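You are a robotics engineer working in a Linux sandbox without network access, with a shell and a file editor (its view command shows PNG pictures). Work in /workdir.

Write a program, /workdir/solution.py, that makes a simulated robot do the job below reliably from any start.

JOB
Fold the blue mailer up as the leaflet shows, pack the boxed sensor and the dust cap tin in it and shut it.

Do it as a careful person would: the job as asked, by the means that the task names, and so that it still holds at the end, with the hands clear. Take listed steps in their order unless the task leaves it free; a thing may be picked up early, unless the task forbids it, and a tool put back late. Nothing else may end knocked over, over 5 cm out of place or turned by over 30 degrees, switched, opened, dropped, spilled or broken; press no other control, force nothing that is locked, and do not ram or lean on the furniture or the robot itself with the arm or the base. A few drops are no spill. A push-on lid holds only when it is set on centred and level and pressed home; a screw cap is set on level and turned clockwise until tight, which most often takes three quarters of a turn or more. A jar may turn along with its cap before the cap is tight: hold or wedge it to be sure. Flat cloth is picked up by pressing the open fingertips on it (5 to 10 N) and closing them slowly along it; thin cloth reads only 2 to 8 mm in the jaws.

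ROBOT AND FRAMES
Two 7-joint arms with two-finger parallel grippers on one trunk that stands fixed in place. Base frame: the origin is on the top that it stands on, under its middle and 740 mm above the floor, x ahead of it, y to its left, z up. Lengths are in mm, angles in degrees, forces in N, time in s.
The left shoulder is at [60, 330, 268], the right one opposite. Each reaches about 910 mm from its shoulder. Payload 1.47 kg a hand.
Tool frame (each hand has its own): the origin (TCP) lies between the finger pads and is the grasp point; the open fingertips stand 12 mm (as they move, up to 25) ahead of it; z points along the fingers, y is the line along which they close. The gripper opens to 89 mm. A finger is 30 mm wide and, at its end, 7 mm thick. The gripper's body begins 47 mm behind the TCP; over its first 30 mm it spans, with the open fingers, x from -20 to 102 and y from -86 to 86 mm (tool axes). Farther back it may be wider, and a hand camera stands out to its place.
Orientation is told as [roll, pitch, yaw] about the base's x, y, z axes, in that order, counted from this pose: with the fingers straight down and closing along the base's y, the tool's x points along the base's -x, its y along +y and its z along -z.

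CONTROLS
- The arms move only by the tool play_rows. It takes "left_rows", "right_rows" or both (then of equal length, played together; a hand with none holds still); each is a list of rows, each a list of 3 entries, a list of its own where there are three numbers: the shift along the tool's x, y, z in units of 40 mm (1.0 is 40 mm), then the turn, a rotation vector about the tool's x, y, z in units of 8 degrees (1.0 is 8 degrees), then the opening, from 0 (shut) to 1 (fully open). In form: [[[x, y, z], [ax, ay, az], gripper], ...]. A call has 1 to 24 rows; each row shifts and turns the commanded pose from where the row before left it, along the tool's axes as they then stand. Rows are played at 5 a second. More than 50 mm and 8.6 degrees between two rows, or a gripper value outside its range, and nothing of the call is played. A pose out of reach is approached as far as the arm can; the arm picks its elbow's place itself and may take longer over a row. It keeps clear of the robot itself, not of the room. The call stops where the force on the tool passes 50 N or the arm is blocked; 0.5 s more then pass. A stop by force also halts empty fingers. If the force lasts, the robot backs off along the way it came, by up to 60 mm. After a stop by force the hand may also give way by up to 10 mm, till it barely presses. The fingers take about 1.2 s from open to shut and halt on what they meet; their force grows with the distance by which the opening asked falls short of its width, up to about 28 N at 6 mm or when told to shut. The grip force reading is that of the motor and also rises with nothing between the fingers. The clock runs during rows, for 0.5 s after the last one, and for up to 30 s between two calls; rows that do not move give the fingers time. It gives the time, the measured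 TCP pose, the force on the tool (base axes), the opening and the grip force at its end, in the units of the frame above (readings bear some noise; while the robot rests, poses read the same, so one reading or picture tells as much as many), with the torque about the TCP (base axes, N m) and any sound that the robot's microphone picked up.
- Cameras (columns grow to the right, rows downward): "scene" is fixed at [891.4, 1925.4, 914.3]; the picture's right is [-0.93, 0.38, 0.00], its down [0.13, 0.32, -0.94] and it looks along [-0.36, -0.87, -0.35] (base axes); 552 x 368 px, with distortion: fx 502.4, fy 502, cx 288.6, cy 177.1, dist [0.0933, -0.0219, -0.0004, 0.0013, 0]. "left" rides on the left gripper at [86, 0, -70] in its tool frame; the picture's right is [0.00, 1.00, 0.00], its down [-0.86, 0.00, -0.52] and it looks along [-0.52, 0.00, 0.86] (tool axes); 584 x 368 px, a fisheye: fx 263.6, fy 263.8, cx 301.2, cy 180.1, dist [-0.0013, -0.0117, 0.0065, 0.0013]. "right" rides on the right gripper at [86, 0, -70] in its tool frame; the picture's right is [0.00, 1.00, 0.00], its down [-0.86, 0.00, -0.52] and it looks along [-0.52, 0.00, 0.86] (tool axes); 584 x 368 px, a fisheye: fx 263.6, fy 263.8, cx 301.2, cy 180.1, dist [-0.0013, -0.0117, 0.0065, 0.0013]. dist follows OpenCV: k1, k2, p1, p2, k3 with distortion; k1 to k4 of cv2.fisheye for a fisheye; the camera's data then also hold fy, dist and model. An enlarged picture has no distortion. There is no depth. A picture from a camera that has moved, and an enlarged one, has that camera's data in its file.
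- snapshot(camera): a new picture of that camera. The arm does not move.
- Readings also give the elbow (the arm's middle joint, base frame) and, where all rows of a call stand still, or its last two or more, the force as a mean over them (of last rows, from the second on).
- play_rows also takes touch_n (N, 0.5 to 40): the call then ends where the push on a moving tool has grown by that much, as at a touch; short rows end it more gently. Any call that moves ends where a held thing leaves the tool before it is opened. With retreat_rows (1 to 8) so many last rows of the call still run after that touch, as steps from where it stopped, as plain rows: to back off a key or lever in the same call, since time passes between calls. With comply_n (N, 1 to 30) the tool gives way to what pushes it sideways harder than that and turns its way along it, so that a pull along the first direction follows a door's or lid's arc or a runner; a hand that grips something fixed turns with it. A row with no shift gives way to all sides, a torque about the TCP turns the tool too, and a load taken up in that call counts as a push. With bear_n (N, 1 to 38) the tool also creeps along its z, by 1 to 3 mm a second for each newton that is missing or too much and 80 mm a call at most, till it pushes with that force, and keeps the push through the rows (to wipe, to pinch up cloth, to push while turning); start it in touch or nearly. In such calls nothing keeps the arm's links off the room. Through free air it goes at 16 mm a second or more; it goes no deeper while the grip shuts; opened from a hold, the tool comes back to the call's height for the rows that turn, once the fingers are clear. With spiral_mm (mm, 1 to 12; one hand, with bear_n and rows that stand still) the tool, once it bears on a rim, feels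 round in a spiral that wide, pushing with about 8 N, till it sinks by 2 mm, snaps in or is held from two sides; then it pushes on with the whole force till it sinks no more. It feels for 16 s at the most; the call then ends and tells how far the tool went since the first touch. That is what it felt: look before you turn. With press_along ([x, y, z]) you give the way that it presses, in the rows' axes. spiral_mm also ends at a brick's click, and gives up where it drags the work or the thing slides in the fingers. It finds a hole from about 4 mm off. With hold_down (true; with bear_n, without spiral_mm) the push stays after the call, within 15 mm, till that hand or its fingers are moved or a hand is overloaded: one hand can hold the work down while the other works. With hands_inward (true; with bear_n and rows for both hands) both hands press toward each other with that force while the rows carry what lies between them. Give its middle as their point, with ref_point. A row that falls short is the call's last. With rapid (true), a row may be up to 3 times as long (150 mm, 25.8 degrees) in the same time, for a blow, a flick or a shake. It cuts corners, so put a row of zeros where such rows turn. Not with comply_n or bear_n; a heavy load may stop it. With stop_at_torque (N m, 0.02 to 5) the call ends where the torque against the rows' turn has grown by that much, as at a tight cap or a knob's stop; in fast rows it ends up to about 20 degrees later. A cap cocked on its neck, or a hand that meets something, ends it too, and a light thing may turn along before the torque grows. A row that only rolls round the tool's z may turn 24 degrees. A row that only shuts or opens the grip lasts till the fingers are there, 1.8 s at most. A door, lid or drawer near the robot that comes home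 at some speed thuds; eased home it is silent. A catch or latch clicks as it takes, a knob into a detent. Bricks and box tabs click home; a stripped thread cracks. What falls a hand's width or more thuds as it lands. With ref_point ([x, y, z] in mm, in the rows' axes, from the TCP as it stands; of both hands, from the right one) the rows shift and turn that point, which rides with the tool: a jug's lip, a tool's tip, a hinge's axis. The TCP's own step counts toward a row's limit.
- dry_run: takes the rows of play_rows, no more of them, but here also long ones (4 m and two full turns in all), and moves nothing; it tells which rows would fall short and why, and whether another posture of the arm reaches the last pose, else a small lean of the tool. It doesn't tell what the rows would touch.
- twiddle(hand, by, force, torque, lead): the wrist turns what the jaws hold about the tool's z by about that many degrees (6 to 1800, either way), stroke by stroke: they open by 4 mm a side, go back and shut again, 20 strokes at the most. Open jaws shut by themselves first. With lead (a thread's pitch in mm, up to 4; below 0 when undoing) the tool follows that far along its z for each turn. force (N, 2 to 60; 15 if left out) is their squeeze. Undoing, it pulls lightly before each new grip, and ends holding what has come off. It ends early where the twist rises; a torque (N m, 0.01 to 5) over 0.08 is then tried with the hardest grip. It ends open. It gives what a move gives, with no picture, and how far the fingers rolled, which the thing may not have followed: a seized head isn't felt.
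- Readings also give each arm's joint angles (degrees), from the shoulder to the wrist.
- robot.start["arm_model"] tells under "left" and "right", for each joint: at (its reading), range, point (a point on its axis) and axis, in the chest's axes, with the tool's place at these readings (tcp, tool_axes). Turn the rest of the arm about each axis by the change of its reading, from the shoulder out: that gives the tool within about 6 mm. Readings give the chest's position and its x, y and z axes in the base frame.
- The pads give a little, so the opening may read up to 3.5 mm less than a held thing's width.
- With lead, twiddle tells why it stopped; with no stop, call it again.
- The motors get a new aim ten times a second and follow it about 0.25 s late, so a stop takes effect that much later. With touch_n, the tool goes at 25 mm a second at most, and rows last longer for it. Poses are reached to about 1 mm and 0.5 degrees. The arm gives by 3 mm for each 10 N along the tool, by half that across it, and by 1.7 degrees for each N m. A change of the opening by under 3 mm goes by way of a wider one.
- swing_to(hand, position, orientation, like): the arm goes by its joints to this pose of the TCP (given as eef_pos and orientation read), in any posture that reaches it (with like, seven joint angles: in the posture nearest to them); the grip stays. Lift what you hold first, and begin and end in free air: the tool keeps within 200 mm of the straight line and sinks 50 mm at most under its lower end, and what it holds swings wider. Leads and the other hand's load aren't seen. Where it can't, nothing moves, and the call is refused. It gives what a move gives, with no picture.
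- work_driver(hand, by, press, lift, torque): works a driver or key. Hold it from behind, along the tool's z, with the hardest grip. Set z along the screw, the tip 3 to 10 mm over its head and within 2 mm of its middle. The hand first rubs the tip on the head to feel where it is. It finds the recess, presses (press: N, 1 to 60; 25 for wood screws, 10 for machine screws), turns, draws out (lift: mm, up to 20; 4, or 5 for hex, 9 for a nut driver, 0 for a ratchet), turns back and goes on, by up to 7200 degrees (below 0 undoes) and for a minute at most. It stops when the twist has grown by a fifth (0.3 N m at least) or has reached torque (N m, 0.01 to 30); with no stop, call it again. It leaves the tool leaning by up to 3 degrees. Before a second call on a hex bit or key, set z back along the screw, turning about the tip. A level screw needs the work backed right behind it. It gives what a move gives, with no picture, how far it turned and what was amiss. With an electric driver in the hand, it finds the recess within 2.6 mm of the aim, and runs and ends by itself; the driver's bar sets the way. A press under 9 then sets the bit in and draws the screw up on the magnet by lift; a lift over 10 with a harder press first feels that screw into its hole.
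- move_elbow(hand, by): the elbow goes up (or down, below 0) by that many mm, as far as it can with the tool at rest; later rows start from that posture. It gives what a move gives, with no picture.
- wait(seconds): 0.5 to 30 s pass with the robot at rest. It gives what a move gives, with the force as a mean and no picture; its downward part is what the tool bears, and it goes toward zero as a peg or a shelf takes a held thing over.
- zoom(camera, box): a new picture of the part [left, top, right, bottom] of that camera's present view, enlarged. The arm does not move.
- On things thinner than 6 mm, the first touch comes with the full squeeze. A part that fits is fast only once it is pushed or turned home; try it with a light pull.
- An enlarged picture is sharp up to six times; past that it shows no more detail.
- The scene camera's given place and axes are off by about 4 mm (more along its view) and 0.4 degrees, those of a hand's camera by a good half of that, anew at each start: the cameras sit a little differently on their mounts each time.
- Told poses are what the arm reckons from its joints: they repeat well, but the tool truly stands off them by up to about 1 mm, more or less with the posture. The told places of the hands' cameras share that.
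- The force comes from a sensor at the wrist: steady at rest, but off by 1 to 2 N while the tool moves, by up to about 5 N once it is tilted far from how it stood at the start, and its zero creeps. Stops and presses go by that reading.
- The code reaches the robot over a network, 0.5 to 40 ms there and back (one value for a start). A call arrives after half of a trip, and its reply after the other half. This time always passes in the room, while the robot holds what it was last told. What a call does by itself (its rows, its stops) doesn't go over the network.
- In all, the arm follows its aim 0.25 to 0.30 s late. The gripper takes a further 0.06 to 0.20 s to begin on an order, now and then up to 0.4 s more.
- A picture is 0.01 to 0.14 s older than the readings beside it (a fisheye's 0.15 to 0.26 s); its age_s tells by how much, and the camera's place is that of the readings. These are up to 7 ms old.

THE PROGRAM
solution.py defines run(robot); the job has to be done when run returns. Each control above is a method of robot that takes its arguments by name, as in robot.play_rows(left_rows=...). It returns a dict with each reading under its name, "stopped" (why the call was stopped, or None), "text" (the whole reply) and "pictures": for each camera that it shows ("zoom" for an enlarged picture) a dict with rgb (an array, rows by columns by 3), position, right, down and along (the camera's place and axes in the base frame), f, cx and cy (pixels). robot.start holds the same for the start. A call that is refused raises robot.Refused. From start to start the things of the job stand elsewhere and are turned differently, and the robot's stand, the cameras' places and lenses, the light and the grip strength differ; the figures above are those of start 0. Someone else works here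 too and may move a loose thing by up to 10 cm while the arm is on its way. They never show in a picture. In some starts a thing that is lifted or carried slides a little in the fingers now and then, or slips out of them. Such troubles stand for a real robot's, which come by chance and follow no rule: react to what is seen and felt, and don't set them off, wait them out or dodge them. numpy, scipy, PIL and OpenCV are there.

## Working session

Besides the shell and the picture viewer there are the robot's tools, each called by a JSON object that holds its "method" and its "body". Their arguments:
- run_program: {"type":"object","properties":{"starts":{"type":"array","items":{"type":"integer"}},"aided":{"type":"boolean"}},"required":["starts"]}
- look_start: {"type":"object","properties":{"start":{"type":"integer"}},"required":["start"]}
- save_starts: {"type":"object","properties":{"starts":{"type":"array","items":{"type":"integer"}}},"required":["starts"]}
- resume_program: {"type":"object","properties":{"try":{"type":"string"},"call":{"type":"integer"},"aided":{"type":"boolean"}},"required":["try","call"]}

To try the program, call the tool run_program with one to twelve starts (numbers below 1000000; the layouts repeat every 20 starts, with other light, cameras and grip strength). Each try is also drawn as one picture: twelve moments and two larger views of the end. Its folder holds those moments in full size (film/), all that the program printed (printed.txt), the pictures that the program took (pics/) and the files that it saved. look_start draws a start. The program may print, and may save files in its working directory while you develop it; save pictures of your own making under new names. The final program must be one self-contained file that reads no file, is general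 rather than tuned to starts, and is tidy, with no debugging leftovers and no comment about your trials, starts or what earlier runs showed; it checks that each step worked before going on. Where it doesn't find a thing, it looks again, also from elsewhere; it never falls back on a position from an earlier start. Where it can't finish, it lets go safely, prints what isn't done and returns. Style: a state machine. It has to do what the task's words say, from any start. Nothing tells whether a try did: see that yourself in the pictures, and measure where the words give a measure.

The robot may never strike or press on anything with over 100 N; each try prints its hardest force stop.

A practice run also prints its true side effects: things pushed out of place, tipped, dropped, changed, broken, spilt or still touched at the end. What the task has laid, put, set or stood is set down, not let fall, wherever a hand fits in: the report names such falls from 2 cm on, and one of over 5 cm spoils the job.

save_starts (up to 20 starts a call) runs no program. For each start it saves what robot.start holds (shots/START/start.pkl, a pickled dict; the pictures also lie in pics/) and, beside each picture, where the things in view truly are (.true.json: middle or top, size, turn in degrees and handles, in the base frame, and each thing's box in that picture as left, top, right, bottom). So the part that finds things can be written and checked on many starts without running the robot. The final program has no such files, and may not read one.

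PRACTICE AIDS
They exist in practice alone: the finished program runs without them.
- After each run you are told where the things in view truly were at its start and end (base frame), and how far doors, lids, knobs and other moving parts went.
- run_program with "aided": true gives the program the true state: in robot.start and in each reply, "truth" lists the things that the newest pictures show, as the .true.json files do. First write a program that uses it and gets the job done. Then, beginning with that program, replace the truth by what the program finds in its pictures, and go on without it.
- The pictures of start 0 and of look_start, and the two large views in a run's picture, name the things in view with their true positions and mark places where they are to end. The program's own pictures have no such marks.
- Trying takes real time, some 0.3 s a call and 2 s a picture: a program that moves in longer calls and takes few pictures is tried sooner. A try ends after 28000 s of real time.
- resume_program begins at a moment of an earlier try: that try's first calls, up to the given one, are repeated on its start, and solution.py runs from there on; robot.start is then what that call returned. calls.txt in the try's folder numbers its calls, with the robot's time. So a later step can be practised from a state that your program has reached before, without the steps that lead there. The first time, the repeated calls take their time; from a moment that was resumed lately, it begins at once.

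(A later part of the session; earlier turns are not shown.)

```bash
cd /workdir; ls dev runs; cat dev/core.py
```

```text
dev:
cam.py
core.py
e1.py
e10.py
e11.py
e12.py
e2.py
e3.py
e4.py
e5.py
e6.py
e7.py
e8.py
e9.py
fake.py
g1.py
g2.py
g3.py
geo.py
gripview.py
kin0.py
lib0.py
log.sh
mk.sh
ops.py
ortho_all.py
outline.py
s1.py
s2.py
scan.py
st_back.py
st_items.py
st_side.py
steps.py
t.py
ws.py

runs:
002_start19
003_start19
004_start6
005_start6
006_start6
007_start6
008_start1
009_start6
010_start6
011_start6
012_start6
013_start9
014_start5
015_start5
016_start0
017_start0
018_start0
019_start0
020_start0
021_start0
022_start0
023_start0
024_start0
import numpy as np, time, json
from scipy.spatial.transform import Rotation as Rot
np.set_printoptions(precision=1,suppress=True,linewidth=200)
R0=np.diag([-1.,1.,-1.])
def rot_from_rpy(o): return Rot.from_euler('xyz',o,degrees=True).as_matrix()@R0
def rpy_from_rot(R): return Rot.from_matrix(R@R0).as_euler('xyz',degrees=True)
def Rz(a): return Rot.from_euler('z',a,degrees=True).as_matrix()
def Ry(a): return Rot.from_euler('y',a,degrees=True).as_matrix()
def Rx(a): return Rot.from_euler('x',a,degrees=True).as_matrix()
def A(*v): return np.array(v,float)
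import cv2
CAM=A(86,0,-70); CAMR=np.array([[0,1,0],[-0.8564,0,-0.5164],[-0.5164,0,0.8564]]).T
def look_pose(eye,target,down):
    a=target-eye; a/=np.linalg.norm(a); d=down-a*(down@a); d/=np.linalg.norm(d)
    R=np.array([np.cross(d,a),d,a]).T@CAMR.T
    R=Rot.from_matrix(R).as_matrix()
    return eye-R@CAM,R
def unit(v): v=np.array(v,float); return v/np.linalg.norm(v)
def tool(z,x):
    z=unit(z); x=np.array(x,float); x=unit(x-z*(x@z)); return np.array([x,np.cross(z,x),z]).T
def sd(a): return np.sin(np.radians(a))
def cd(a): return np.cos(np.radians(a))

def tipz(gap):
    a=np.arccos(np.clip((gap/2-9.0)/55.0,-1,1))
    return 55.0*np.sin(a)-29.7
import builtins
_log=open('log.txt','w')
def print(*a): builtins.print(*a,file=_log,flush=True)
def skew(v): return np.array([[0,-v[2],v[1]],[v[2],0,-v[0]],[-v[1],v[0],0]])
def seg_dist(P,a,b):
    d=b-a; t=np.clip(((P-a)*d).sum(-1)/((d*d).sum(-1)+1e-9),0,1)
    return np.linalg.norm(P-a-t[...,None]*d,axis=-1)
class Arm:
    def __init__(s,start,h):
        m=start['arm_model'][h]; C=np.array(start['chest axes']).T; o=np.array(start['chest position'])
        s.at=np.array(m['at']); s.lim=np.array(m['range'])
        s.pt=np.array(m['point'])@C.T+o; ax=np.array(m['axis'])@C.T; s.ax=ax/np.linalg.norm(ax,axis=1)[:,None]
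        s.tcp=C@np.array(m['tcp'])+o; s.R=C@Rot.from_matrix(np.array(m['tool_axes']).T).as_matrix()
        s.K=np.array([skew(a) for a in s.ax]); s.K2=s.K@s.K
    def fk(s,q):
        q=np.atleast_2d(q); n=len(q); d=np.radians(q-s.at)[:,:,None,None]
        E=np.eye(3)+np.sin(d)*s.K+(1-np.cos(d))*s.K2
        R=np.tile(np.eye(3),(n,1,1)); t=np.zeros((n,3)); P=np.empty((n,7,3)); X=np.empty((n,7,3))
        for i in range(7):
            P[:,i]=R@s.pt[i]+t; X[:,i]=R@s.ax[i]
            R=R@E[:,i]; t=P[:,i]-R@s.pt[i]
        return R@s.tcp+t,R@s.R,P,X
    def ik(s,p,R,q,iters=50,pull=0.0):
        q=np.array(np.atleast_2d(q),float); mid=s.lim.mean(1); half=(s.lim[:,1]-s.lim[:,0])/2
        for k in range(iters):
            t,Q,P,X=s.fk(q)
            e=np.hstack([(p-t)/300,Rot.from_matrix(R@Q.transpose(0,2,1)).as_rotvec()])
            err=np.linalg.norm(e,axis=1)
            if err.max()<2e-4 and not pull: break
            Jt=np.concatenate([np.cross(X,t[:,None]-P)/300,X],2); J=Jt.transpose(0,2,1)
            Ji=Jt@np.linalg.inv(J@Jt+(1e-4+0.03*np.minimum(err,1))[:,None,None]*np.eye(6))
            dq=(Ji@e[...,None])[...,0]
            if pull and k<iters-6: dq-=pull*((np.eye(7)-Ji@J)@(((q-mid)/half)**5)[...,None])[...,0]
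            dq=np.degrees(dq); dq*=np.minimum(1,30/(abs(dq).max(1)+1e-9))[:,None]
            q=np.clip(q+dq,s.lim[:,0],s.lim[:,1])
        return q,err
    def margin(s,q): return (np.minimum(q-s.lim[:,0],s.lim[:,1]-q)*A(1,1,1,2,1,1,1)).min(-1)
    def clear(s,q):
        t,R,P,X=s.fk(q); sh=P[:,0]; foot=sh*A(1,1,0)
        pts=np.stack([P[:,4],P[:,6],t-R[:,:,2]*247,t-R[:,:,2]*100,(P[:,3]+2*P[:,4])/3],1)
        d=np.hstack([seg_dist(pts,foot[:,None],sh[:,None]+A(0,0,20))-105,seg_dist(pts[:,:4],sh[:,None],P[:,2][:,None])-105])
        d=np.minimum(d.min(1),np.minimum(P[:,3,2]-80,np.minimum(P[:,4,2],pts[:,2,2])-55))
        return d
    def all(s,p,R,n=96,seed=0):
        rng=np.random.default_rng(seed)
        lo=A(-120,-70,-80,80,-90,0,-170); hi=A(120,60,80,170,90,140,170)
        q,e=s.ik(p,R,lo+(hi-lo)*rng.random((n,7)),pull=0.2)
        q=q[(e<2e-3)&(abs(q[:,4])<140)&(abs(q[:,2])<120)]
        if not len(q): return q,np.zeros(0)
        sc=np.minimum(np.minimum(s.margin(q),35),s.clear(q)/1.5)-0.03*abs(q[:,2])-0.02*abs(q[:,4])
        o=np.argsort(-sc); return q[o],sc[o]
    def best(s,p,R):
        q,sc=s.all(p,R); return q[0] if len(q) else None
import numpy as np, cv2
def project(c,P):
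    d=P-c['position']; x=d@c['right']; y=d@c['down']; z=d@c['along']
    fy=c.get('fy',c['f']); k=c.get('dist')
    if c.get('model')=='fisheye':
        r=np.hypot(x,y)+1e-9; t=np.arctan2(r,z); t2=t*t
        s=t*(1+t2*(k[0]+t2*(k[1]+t2*(k[2]+t2*k[3]))))/r
        u,v=x*s,y*s; ok=t<1.08
    else:
        ok=z>1; z=np.where(ok,z,1); u,v=x/z,y/z
        if k is not None and len(k)==5:
            r2=u*u+v*v; ok&=r2<1.2; s=1+r2*(k[0]+r2*(k[1]+r2*k[4]))
            u,v=u*s+2*k[2]*u*v+k[3]*(r2+2*u*u),v*s+k[2]*(r2+2*v*v)+2*k[3]*u*v
    u=c['f']*u+c['cx']; v=fy*v+c['cy']; h,w=c['rgb'].shape[:2]
    return u,v,ok&(u>=0)&(v>=0)&(u<=w-1)&(v<=h-1)
def sample(c,P):
    u,v,ok=project(c,P)
    return cv2.remap(c['rgb'],u.astype('f'),v.astype('f'),cv2.INTER_LINEAR),ok

def tcp_of(w): return w[0]-w[1][:,2]*tipz(w[2])
def between(a,b,step,turn):
    rv=Rot.from_matrix(a[1].T@b[1]).as_rotvec(degrees=True)
    n=max(1,int(np.ceil(max(np.linalg.norm(b[0]-a[0])/step,np.linalg.norm(rv)/turn,abs(b[2]-a[2])/12)-1e-6)))
    return [(a[0]+(b[0]-a[0])*k/n,a[1]@Rot.from_rotvec(rv*k/n,degrees=True).as_matrix(),a[2]+(b[2]-a[2])*k/n) for k in range(1,n+1)]
def dense(P,step,turn): return [w for a,b in zip(P,P[1:]) for w in between(a,b,step,turn)]
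def shifted(w,d,gap=None): return (w[0]+A(*d),w[1],w[2] if gap is None else gap)
def raised(w,z): return (A(w[0][0],w[0][1],z),w[1],w[2])
POLE=[(A(0,0,0),A(0,0,60),47),(A(-10,0,110),A(-60,0,110),55),(A(-40,0,100),A(-200,0,900),20)]
class Hand:
    def __init__(s,job,name):
        s.job=job; s.name=name; s.arm=Arm(job.robot.start if 'arm_model' in job.robot.start else __import__('pickle').load(open('/workdir/shots/0/start.pkl','rb')),name); s.gap=min(88.8,s.read('finger_gap')); s.sync()
    def read(s,k): return np.array(s.job.last[s.name+'_'+k],float)
    def sync(s): s.tcp=s.read('eef_pos'); s.R=rot_from_rpy(s.read('orientation'))
    @property
    def pose(s): return (s.tcp+s.R[:,2]*tipz(s.gap),s.R,s.gap)
    @property
    def actual(s):
        R=rot_from_rpy(s.read('orientation')); g=float(s.read('finger_gap')); return (s.read('eef_pos')+R[:,2]*tipz(g),R,g)
    def play(s,rows,**kw):
        r=s.job.take(s.job.robot.play_rows(**{s.name+'_rows':rows},**kw))
        if r['stopped'] or 'out of reach' in r['text']: print('   !!',s.name,r['stopped'],r['text'][:200] if not r['stopped'] else '')
        if r['stopped'] or 'bear_n' in kw or 'out of reach' in r['text']: s.sync()
        return r
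    def move(s,P,step=35,turn=7,rest=0,**kw):
        W=dense([s.pose]+list(P),step,turn); W+=[W[-1]]*rest; last=W[-1][2]
        for i in range(0,len(W),24):
            rows=[]
            for w in W[i:i+24]:
                if abs(w[2]-s.gap)>=4 and abs(w[2]-last)>=4 or w[2]==last: s.gap=w[2]
                t=tcp_of((w[0],w[1],s.gap))
                rows.append([(s.R.T@(t-s.tcp)/40).tolist(),(Rot.from_matrix(s.R.T@w[1]).as_rotvec(degrees=True)/8).tolist(),float(np.clip(s.gap/88.8,0,1))])
                s.tcp,s.R=t,w[1]
            r=s.play(rows,**kw)
            if r['stopped']: break
        return r
    def still(s,n,**kw): return s.play([[[0,0,0],[0,0,0],float(s.gap/88.8)]]*n,**kw)
    def bear(s,f,n=6,**kw): return s.still(n,bear_n=f,press_along=(s.R.T@A(0,0,-1)).tolist(),**kw)
    def track(s,P,q):
        Q=[]; S=np.full(len(q),99.)
        for w in P:
            q1,e=s.arm.ik(tcp_of(w),w[1],q,iters=12); Q.append(q1)
            J=s.arm.fk(q1)[2]; pts=np.stack([J[:,4],J[:,6],(J[:,3]+J[:,4])/2,J[:,3]],1)
            pole=np.min([seg_dist(pts,a,b).min(1)-r-45 for a,b,r in POLE],0)
            S=np.minimum(S,np.where((e<5e-3)&(abs(q1-q).max(1)<50),np.min([s.arm.margin(q1),s.arm.clear(q1)+10,pole],0),-99)); q=q1
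        return S,np.array(Q)
    def plan(s,P):
        P=[P[0]]+dense(P,70,14); t=tcp_of(P[0]); w=t-P[0][1][:,2]*247-s.arm.pt[0]; j1=-np.degrees(np.arctan2(w[1],w[0]))
        q,e=s.arm.ik(t,P[0][1],[(j1-0.7*a,-20,a,140,0,60,b) for a in(-60,-30,0,30,60) for b in(-120,0,120)],iters=30)
        q=q[e<2e-3]
        if not len(q): return -99,None
        S,Q=s.track(P,q); S=np.minimum(S,25)-0.05*abs(q[:,2])-0.1*np.maximum(abs(Q[...,4]).max(0)-90,0)-0.01*abs(q-s.read('joint angles')).max(1); i=np.argmax(S)
        return S[i],q[i]
    def go(s,P,z=0):
        """To the start of path P, not lower than z on the way, in a posture from which all of P is reached."""
        top=raised(P[0],max(z,P[0][0][2])); sc,q=s.plan([top]+list(P))
        if s.pose[0][2]<z: s.move([raised(s.pose,z)],step=45)
        q0=s.read('joint angles'); S,Q=s.track(dense([s.pose,top]+list(P),70,14),q0[None])
        print('  go',s.name,'plan',round(sc),'direct',round(S[0]),q)
        if S[0]>min(sc,18)-4: s.move([top],step=48,turn=8.4); return
        n=int(abs(q-q0).max()/20)+2; W=between((s.pose[0],s.R,top[2]),(top[0],s.R,top[2]),np.linalg.norm(top[0]-s.pose[0])/n+1e-6,99)
        T,R,_,_=s.arm.fk(q0+(q-q0)*np.linspace(0,1,len(W)+1)[1:,None])
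        Wj=[(A(*(t+r[:,2]*tipz(top[2]))[:2],max(w[0][2],t[2]+r[2,2]*tipz(top[2]))),r,top[2]) for t,r,w in zip(T,R,W)]
        s.move(Wj[:-1]+[top],step=48,turn=8.4); S=s.track(dense([top]+list(P),70,14),s.read('joint angles')[None])[0]; print('     arrived',s.read('joint angles').round(),S)
        if S[0]<min(sc,18)-4:
            try: s.job.take(s.job.robot.swing_to(hand=s.name,position=tcp_of(top).tolist(),orientation=rpy_from_rot(top[1]).tolist(),like=q.tolist()))
            except s.job.robot.Refused as e: print('   refused',e)
    def show(s,tag):
        j=s.job; M=j.M; a=s.actual
        print(f"[{tag}] t{j.last['t']} {s.name} tip{M.T@(a[0]-j.c)} e{M.T@(a[0]-s.pose[0])} F{-M.T@s.read('force')} gap{a[2]} q{s.read('joint angles').round()}")
SHORT={'front wall':'front','back wall':'back','lid':'lid'}
class Job:
    def __init__(s,robot):
        s.robot=robot; s.truth={}; s.fresh=[]; s.take(robot.start); s.L=Hand(s,'left'); s.R=Hand(s,'right'); s.shots=[]; s.c=A(230,50,0); s.M=np.eye(3)
        if 'blue mailer' in s.truth: s.fix()
        print('keys','arm_model' in robot.start,list(robot.start.get('pictures',[])))
    def take(s,r):
        if 'left_eef_pos' in r: s.last=r
        if 'truth' in r:
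            tr=r['truth']; tr=tr.get('things',tr) if isinstance(tr,dict) else tr
            s.fresh=[t['name'].replace('blue mailer ','') for t in tr]
            for t in tr: s.truth[t['name'].replace('blue mailer ','')]=t
        return r
    def fix(s):
        m=s.truth['blue mailer']; s.c=A(m['centre'][0],m['centre'][1],0); s.M=Rz(m['yaw'])
    def W(s,P): return [(s.c+s.M@p,s.M@R,g) for p,R,g in P]
    def peek(s,tag,fix=False,size=260):
        c=s.robot.start['pictures'].get('scene') if not hasattr(s,'scene') else s.scene
        if c is None: c=s.scene=s.take(s.robot.snapshot(camera='scene'))['pictures']['scene']
        p=s.c+s.M@A(0,20,70); u,v,_=project(c,p); r=size*c['f']/np.linalg.norm(p-c['position'])
        z=s.take(s.robot.zoom(camera='scene',box=[int(max(0,u-r)),int(max(0,v-r)),int(min(551,u+r)),int(min(367,v+r))]))['pictures']['zoom']['rgb']
        im=cv2.resize(z,(440,440),interpolation=cv2.INTER_AREA); cv2.putText(im,tag,(4,18),0,0.6,(255,255,0),2); s.shots.append(im)
        n=min(4,len(s.shots)); T=s.shots+[im*0]*(-len(s.shots)%n); cv2.imwrite('sheet.png',np.vstack([np.hstack(T[i:i+n]) for i in range(0,len(T),n)])[...,::-1])
        m=s.truth.get('blue mailer',{})
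        print(f"<{tag}> t{s.last['t']} box {m.get('centre')} {m.get('yaw')} tilt{m.get('tilt')} "+' '.join(f"{''.join(w[0] for w in n.split())}={s.truth[n]['now']:.0f}" for n in sorted(s.fresh) if abs(s.truth[n].get('now',0))>1.5))
        if fix: s.fix()
```

```bash
cd /workdir; cat dev/ops.py dev/steps.py dev/st_back.py dev/st_side.py dev/st_items.py; cat dev/e10.py dev/e12.py; cat dev/mk.sh dev/log.sh
```

```text
UP=A(0,0,1)
def lean_tool(out,lean,cam):
    """Tool whose wrist leans toward `out`; n points from its middle to the finger on that side."""
    out=unit(out); return tool(-(sd(lean)*out+cd(lean)*UP),cam*np.cross(UP,out)),cd(lean)*out-sd(lean)*UP
def at(point,out,lean,cam,gap,off=0):
    """Pose that has the place `off` along n on the line of the fingertips at point."""
    R,n=lean_tool(out,lean,cam); return (A(*point)-off*n,R,gap)
def hold_pose(x,y,out,lean,cam,z=3): return at((x,y,z),out,lean,cam,0,6)
def ear_path(s,e,cam,top=160):
    out=A(s,0,0); P=lambda x,y,z=14.5:at((s*x,e*y,z),out,50,cam,0,-6)
    def Q(a,r): 
        x=85+r*cd(a)+1.5*sd(a); y=56-r*sd(a)+1.5*cd(a); return P(x,y+(16 if a<90 else -16))
    return [P(175,88,50),P(150,88),P(120,88)]+[Q(0,35),Q(25,35),Q(50,35),Q(78,38),Q(100,26),Q(115,30),Q(130,32),Q(145,34),Q(top,34)],[Q(135,34),Q(110,30),P(100,12),P(150,12,50)]
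def roll_path(s,cam):
    out=A(s,0,0)
    def arc(a,r,lean): return at((s*(88.3+r*cd(a)+1.5*sd(a)),0,max(12,1.5+r*sd(a)-1.5*cd(a))),out,lean,cam,0,-6)
    raise_=[at((s*240,0,12),out,50,cam,0,-6),at((s*196,0,12),out,50,cam,0,-6)]+[arc(a,107,l) for a,l in((12,50),(25,50),(40,50),(55,45),(70,35),(85,25))]
    def over(a,r,lean,gap): return at((s*(84+r*cd(a)+1.5*sd(a)),0,62.6+r*sd(a)-1.5*cd(a)),out,lean,cam,gap,-gap/2-6)
    roll=[over(100,44,20,0),over(120,44,14,15),over(140,44,8,30),over(160,44,4,42),over(180,44,0,44)]
    T=lambda gap,z,x=91.5:at((s*x,0,z),out,0,cam,gap,gap/2)
    return raise_,roll,[T(42,55),T(40,40),T(36,24),T(24,20),T(12,20,90)]
def pinch_pose(x,z,side,cam,gap=3,y=-53.6):
    """Across the front wall, the wrist leaning by `side` degrees toward +x."""
    return (A(x,y,z),Ry(side)@lean_tool((0,-1,0),0,cam)[0],gap)
FRONT=A(0,-1,0); BACK=A(0,1,0)
def frame(K,P): M=Rz(K[2]); return [(A(K[0],K[1],0)+M@p,M@R,g) for p,R,g in P]
def best_cam(j,h,make):
    return max((h.plan(j.W(make(c)))[0],c) for c in(1,-1))[1]
def hold(j,h,make,f=30,z=120,cam=None):
    P=j.W(make(cam or best_cam(j,h,make))); h.go(P,z); h.move([shifted(P[0],(0,0,4))]); h.bear(f,7,hold_down=True); h.show('hold')
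def preload(j,h,w,out,force,tries=4):
    """Slides the pad in from pose w, where it just meets the edge, till it pushes with force."""
    o=j.M@out; d=0; f0=h.read('force')@o; f=0
    for k in range(tries):
        d+=(force-f)*0.55+(1.5 if k and f<1.5 else 0)
        h.move([shifted(w,-o*d)],step=5,rest=2); f=h.read('force')@o-f0; h.show(f'preload {d:.1f} {f:.1f}')
        if abs(f-force)<0.15*force+0.7: break
    return d,f
def now(j): return (j.c[0],j.c[1],np.degrees(np.arctan2(j.M[1,0],j.M[0,0])))
def carry_path(K0,K1,rel):
    d=A(*K1)-A(*K0); d[2]=(d[2]+180)%360-180; n=int(abs(d[2])/10)+2
    return [w for t in np.linspace(0,1,n) for w in frame(A(*K0)+d*t,[rel])]
def carry(j,h,K,rel):
    h.move(carry_path(now(j),K,shifted(rel,(0,0,1)))[1:],step=25,turn=5); j.c=A(K[0],K[1],0); j.M=Rz(K[2]); h.move(j.W([rel])); h.show('carried')
def turned(rel,a): Q=Rx(90-a); hinge=A(0,-53.6,1.5); return (hinge+Q@(rel[0]-hinge),Q@rel[1],rel[2])
def lift_front(j,h,g):
    X=30; E=lambda u,z,cam,gap=44:at((X,-53.6-u,z),FRONT,5,cam,gap,gap/2)
    def under(a,r,lean,cam): return at((X,-53.6-r*cd(a)-1.5*sd(a),max(7.5,1.5+r*sd(a)-1.5*cd(a))),FRONT,lean,cam,36,18)
    whole=lambda c:j.W([E(67,8,c),E(50,36,c),under(0,75,45,c),under(105,44,20,c)])
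    cam=max((h.plan(whole(c))[0],c) for c in(1,-1))[1]
    if not getattr(j,'held',0): hold(j,g,lambda c:[hold_pose(X,27,(-1,0.45,0),40,c)],33,cam=-1)
    P=j.W([E(67,8,cam),E(67,-0.3,cam),E(60.7,-0.3,cam)]); h.go(whole(cam),100); h.move(P[:1]); h.move(P[1:2],step=5,rest=2); h.show('down')
    d,f=preload(j,h,P[2],FRONT,16); e=(h.actual[0]-h.pose[0])@(j.M@FRONT); L=60.7; back=d-e
    def arc(a): return at((X,-53.6-(L*cd(a)-back-e*cd(a)),L*sd(a)+2*min(1,a/8)-0.4*e*sd(a)-0.3),FRONT,5,cam,44,22)
    h.move(j.W([arc(a) for a in range(5,36,5)]),step=8,rest=2); h.show('arc')
    h.move([shifted(h.pose,j.M@A(0,-30,0))],step=10)
    h.move(j.W([shifted(under(0,80,45,cam),(0,0,20)),under(0,75,45,cam)]),rest=2); h.show('low')
    h.move(j.W([under(*v,cam) for v in((5,56,45),(15,52,45),(30,50,45),(45,46,40),(60,44,30),(75,44,25),(90,44,20),(105,44,20))]),step=12,rest=2); h.show('105')
    h.move(j.W([under(*v,cam) for v in((85,44,20),(65,44,20),(50,46,25),(50,110,25))]))
    g.move([shifted(g.pose,(0,0,15)),shifted(g.pose,-g.R[:,2]*150+A(0,0,60))]); park(j,g); j.peek('lifted',True)
def grip_wall(j,h,X,more,side=0,a=None,cams=(1,-1)):
    a=max(50,j.truth['front wall']['now']) if a is None else a
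    rel=lambda c:pinch_pose(X,35.5,side,c,0); out=lambda c,r:shifted(turned(rel(c),a),-turned(rel(c),a)[1][:,2]*r,44)
    whole=lambda c:j.W([out(c,50),out(c,0),rel(c)])+more(rel(c))
    c=max((h.plan(whole(c))[0],c) for c in cams)[1]
    h.go(whole(c),130); h.move(j.W([out(c,50),out(c,0)])); h.move(j.W([turned(rel(c),a)]),rest=3); h.show('pinch'); h.move(j.W([rel(c)])); return rel(c)
def let_go(j,h): h.move([shifted(h.pose,(0,0,0),40)],rest=1); h.move([shifted(h.pose,-h.R[:,2]*70)])
def park(j,h):
    s=1 if h is j.L else -1
    h.go([(A(330,330*s,250),tool((0,0,-1),(1,0,0)),h.gap)],250)
def set_front(j,h,K):
    rel=grip_wall(j,h,-40,lambda r:carry_path(now(j),K,r)+frame(K,[turned(r,145)]),cams=(-1,)); carry(j,h,K,rel)
    h.move(j.W([turned(rel,a) for a in range(97,147,7)]),rest=8); h.show('over'); j.peek('over')
    h.move(j.W([turned(rel,a) for a in range(139,80,-7)])); return rel
def tilted(side,pitch,camdir): return Rx(-pitch)@Ry(side)@tool((0,0,-1),camdir)
def rod(a,x=-50,r=185,z=8):
    side=np.interp(a,[40,90,125],[-50,-35,-10]); pitch=np.interp(a,[40,90,140],[0,15,20])
    return (A(x,53.6+r*cd(a),max(z,1.5+r*sd(a))),tilted(side,pitch,(0,1,0)),0)
def heeled(rel,roll,pitch,about):
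    return (about+Ry(roll)@Rx(-pitch)@(A(rel[0][0],-53.6,1.5)-about)+Ry(roll)@(rel[0]-A(rel[0][0],-53.6,1.5)),Ry(roll)@rel[1],0)
def back_wall(j,h,g,rel):
    path=[rod(0,-150),rod(0),rod(45),rod(90),rod(150,0,125)]; h.go(j.W(path),100); h.move(j.W(path[:1])); C=A(60,271,0)
    g.move(j.W([turned(rel,80)]+[heeled(turned(rel,80),17*t,11*t,C) for t in(.3,.6,1)]))
    h.move(j.W(path[1:2]),rest=2); h.show('under')
    g.move(j.W([heeled(turned(rel,80),17*t,11*t,C) for t in(.6,.3,0)]))
    P=lambda x,y,z,lean,gap=0:(A(x,y,z),tilted(lean,0,(-1,0,0)),gap)
    g.move([shifted(g.pose,(0,0,0),24)]); g.move(j.W([P(-40,-66,72,0,24),P(-10,-15,72,0),P(0,0,8,0)])); g.bear(33,6,hold_down=True); g.show('hold'); j.peek('held',True)
    h.move(j.W([rod(a) for a in range(10,71,10)]),step=25,rest=2); h.show('70'); j.peek('back 70')
    h.move(j.W([rod(a) for a in (55,40,28)]),step=35)
    w=hold_pose(185,-5,(1,0,0),12,1); g.move(j.W([P(0,0,25,0),(A(90,-5,25),tilted(8,0,(-0.5,1,0)),0),shifted(w,(0,0,15)),shifted(w,(0,0,5))])); g.bear(33,7,hold_down=True); g.show('hold'); j.peek('held 2',True)
    up=[rod(a) for a in range(40,91,10)]+[rod(100,-40,175),rod(110,-25,155),rod(120,-10,135),rod(130,0,125),rod(140,0,125),rod(149,0,125)]
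    h.move(j.W(up),step=30,rest=2); h.show('149'); j.peek('back 149')
    down=[rod(a,0,125) for a in (135,120,105,90)]+[(A(0,53.6+125*cd(a),125*sd(a)),tilted(-10,p,(0,1,0)),0) for a,p in((78,22),(60,35))]
    for t in (0,10,30):
        if t: h.move(j.W(down[::-1]+up[-1:])); j.robot.wait(seconds=t)
        h.move(j.W(down),step=40,rest=3); j.peek(f'free {t}',True)
    g.move([shifted(g.pose,(0,0,15)),shifted(g.pose,-g.R[:,2]*60+A(0,0,60))])
def ears(j,h,s,wait=4):
    cam=-s
    for e in(1,-1):
        a,b=ear_path(s,e,cam); P=j.W(a)
        if e==1: h.go(P+j.W(b+sum(ear_path(s,-1,cam),[])+sum(roll_path(s,cam),[])),120)
        h.move(P[:2]); h.move(P[2:8],step=15,rest=2); h.show('ear 100'); j.peek(f'ear {e} 100')
        h.move(P[8:],step=12,rest=2); h.show('ear 160'); j.peek(f'ear {e} 160'); j.robot.wait(seconds=wait)
        h.move(j.W(b),step=25); j.peek(f'ear {e} free')
def side_wall(j,h,g,rel,s):
    cam=-s; up,roll,press=roll_path(s,cam); C=A(-s*216,0,0)
    h.move(j.W([shifted(up[0],(0,0,40)),up[0]]))
    g.move(j.W([heeled(rel,-s*7,0,C)])); h.move(j.W(up[1:2]),rest=2); h.show('under'); j.peek('under')
    g.move(j.W([rel])); h.move(j.W(up[2:5]),step=20,rest=2); h.show('40'); j.peek('side 40')
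    h.move(j.W(up[5:]),step=20,rest=2); h.show('85'); j.peek('side 85')
    for k,w in enumerate(roll+press):
        h.move(j.W([w]),step=10,rest=2); h.show(f'roll {k}'); print('   sound',[l for l in j.last['text'].split('\n') if 'sound' in l or 'click' in l])
        if k in(1,3,4,6,7,8,9): j.peek(f'roll {k}')
    h.move([shifted(h.pose,(0,0,0),0)],rest=3); h.show('squeeze'); print(j.last['text']); j.peek('squeezed')
    h.move([shifted(h.pose,(0,0,0),36)],rest=1); h.move([shifted(h.pose,(0,0,70))]); j.peek('side free',True)
def shift_item(j,h,name,to):
    t=j.truth[name]; c=A(*t['centre']); width=t['size'][1]; z=c[2]-t['size'][2]/2+4
    def path(a,b): 
        G=lambda p,yaw,zz,gap:(A(p[0],p[1],zz),Rz(yaw)@tool((0,0,-1),(1,0,0)),gap)
        return [G(c,a,z+40,78),G(c,a,z,78),G(c,a,z,width-6),G(c,a,z+35,width-6),G(to,b,z+35,width-6),G(to,b,4,width-6),G(to,b,4,72),G(to,b,70,72)]
    yaws=[t['yaw'],t['yaw']+180] if width!=t['size'][0] else range(0,360,45)
    P=max((path(a,b) for a in yaws for b in(0,180)),key=lambda P:h.plan(P)[0])
    h.go(P,100); h.move(P[:2]); h.move(P[2:3],rest=2); h.show('grip'); h.move(P[3:5]); h.move(P[5:6],step=15); h.move(P[6:])
def run(robot):
    j=Job(robot); j.peek('start',True); j.L.gap=0; j.R.gap=0
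    j.R.move([shifted(j.R.pose,j.M@A(0,60,0)),shifted(j.R.pose,j.M@A(-120,120,60))]); j.R.go([(A(400,-250,200),tool((0,0,-1),(1,0,0)),0)],160)
    j.L.move([raised(j.L.pose,130)]); j.L.move([shifted(j.L.pose,j.M@A(-80,-110,0))])
    K=(250,60,110); rel=grip_wall(j,j.L,55,lambda r:carry_path(now(j),K,r),cams=(1,)); carry(j,j.L,K,rel); j.peek('carried')
    ears(j,j.R,-1); side_wall(j,j.R,j.L,rel,-1)
def run(robot):
    j=Job(robot); j.peek('start',True)
    lift_front(j,j.L,j.R); rel=set_front(j,j.L,(275,110,185))
    back_wall(j,j.R,j.L,rel)
cd /workdir; cat dev/core.py dev/ops.py dev/steps.py dev/st_*.py dev/$1.py > solution.py; python3 -m py_compile solution.py
#!/bin/bash
cd /workdir; d=$(ls -d runs/* | tail -${1:-1} | head -1); echo $d; cat $d/log.txt | cut -c1-260
```

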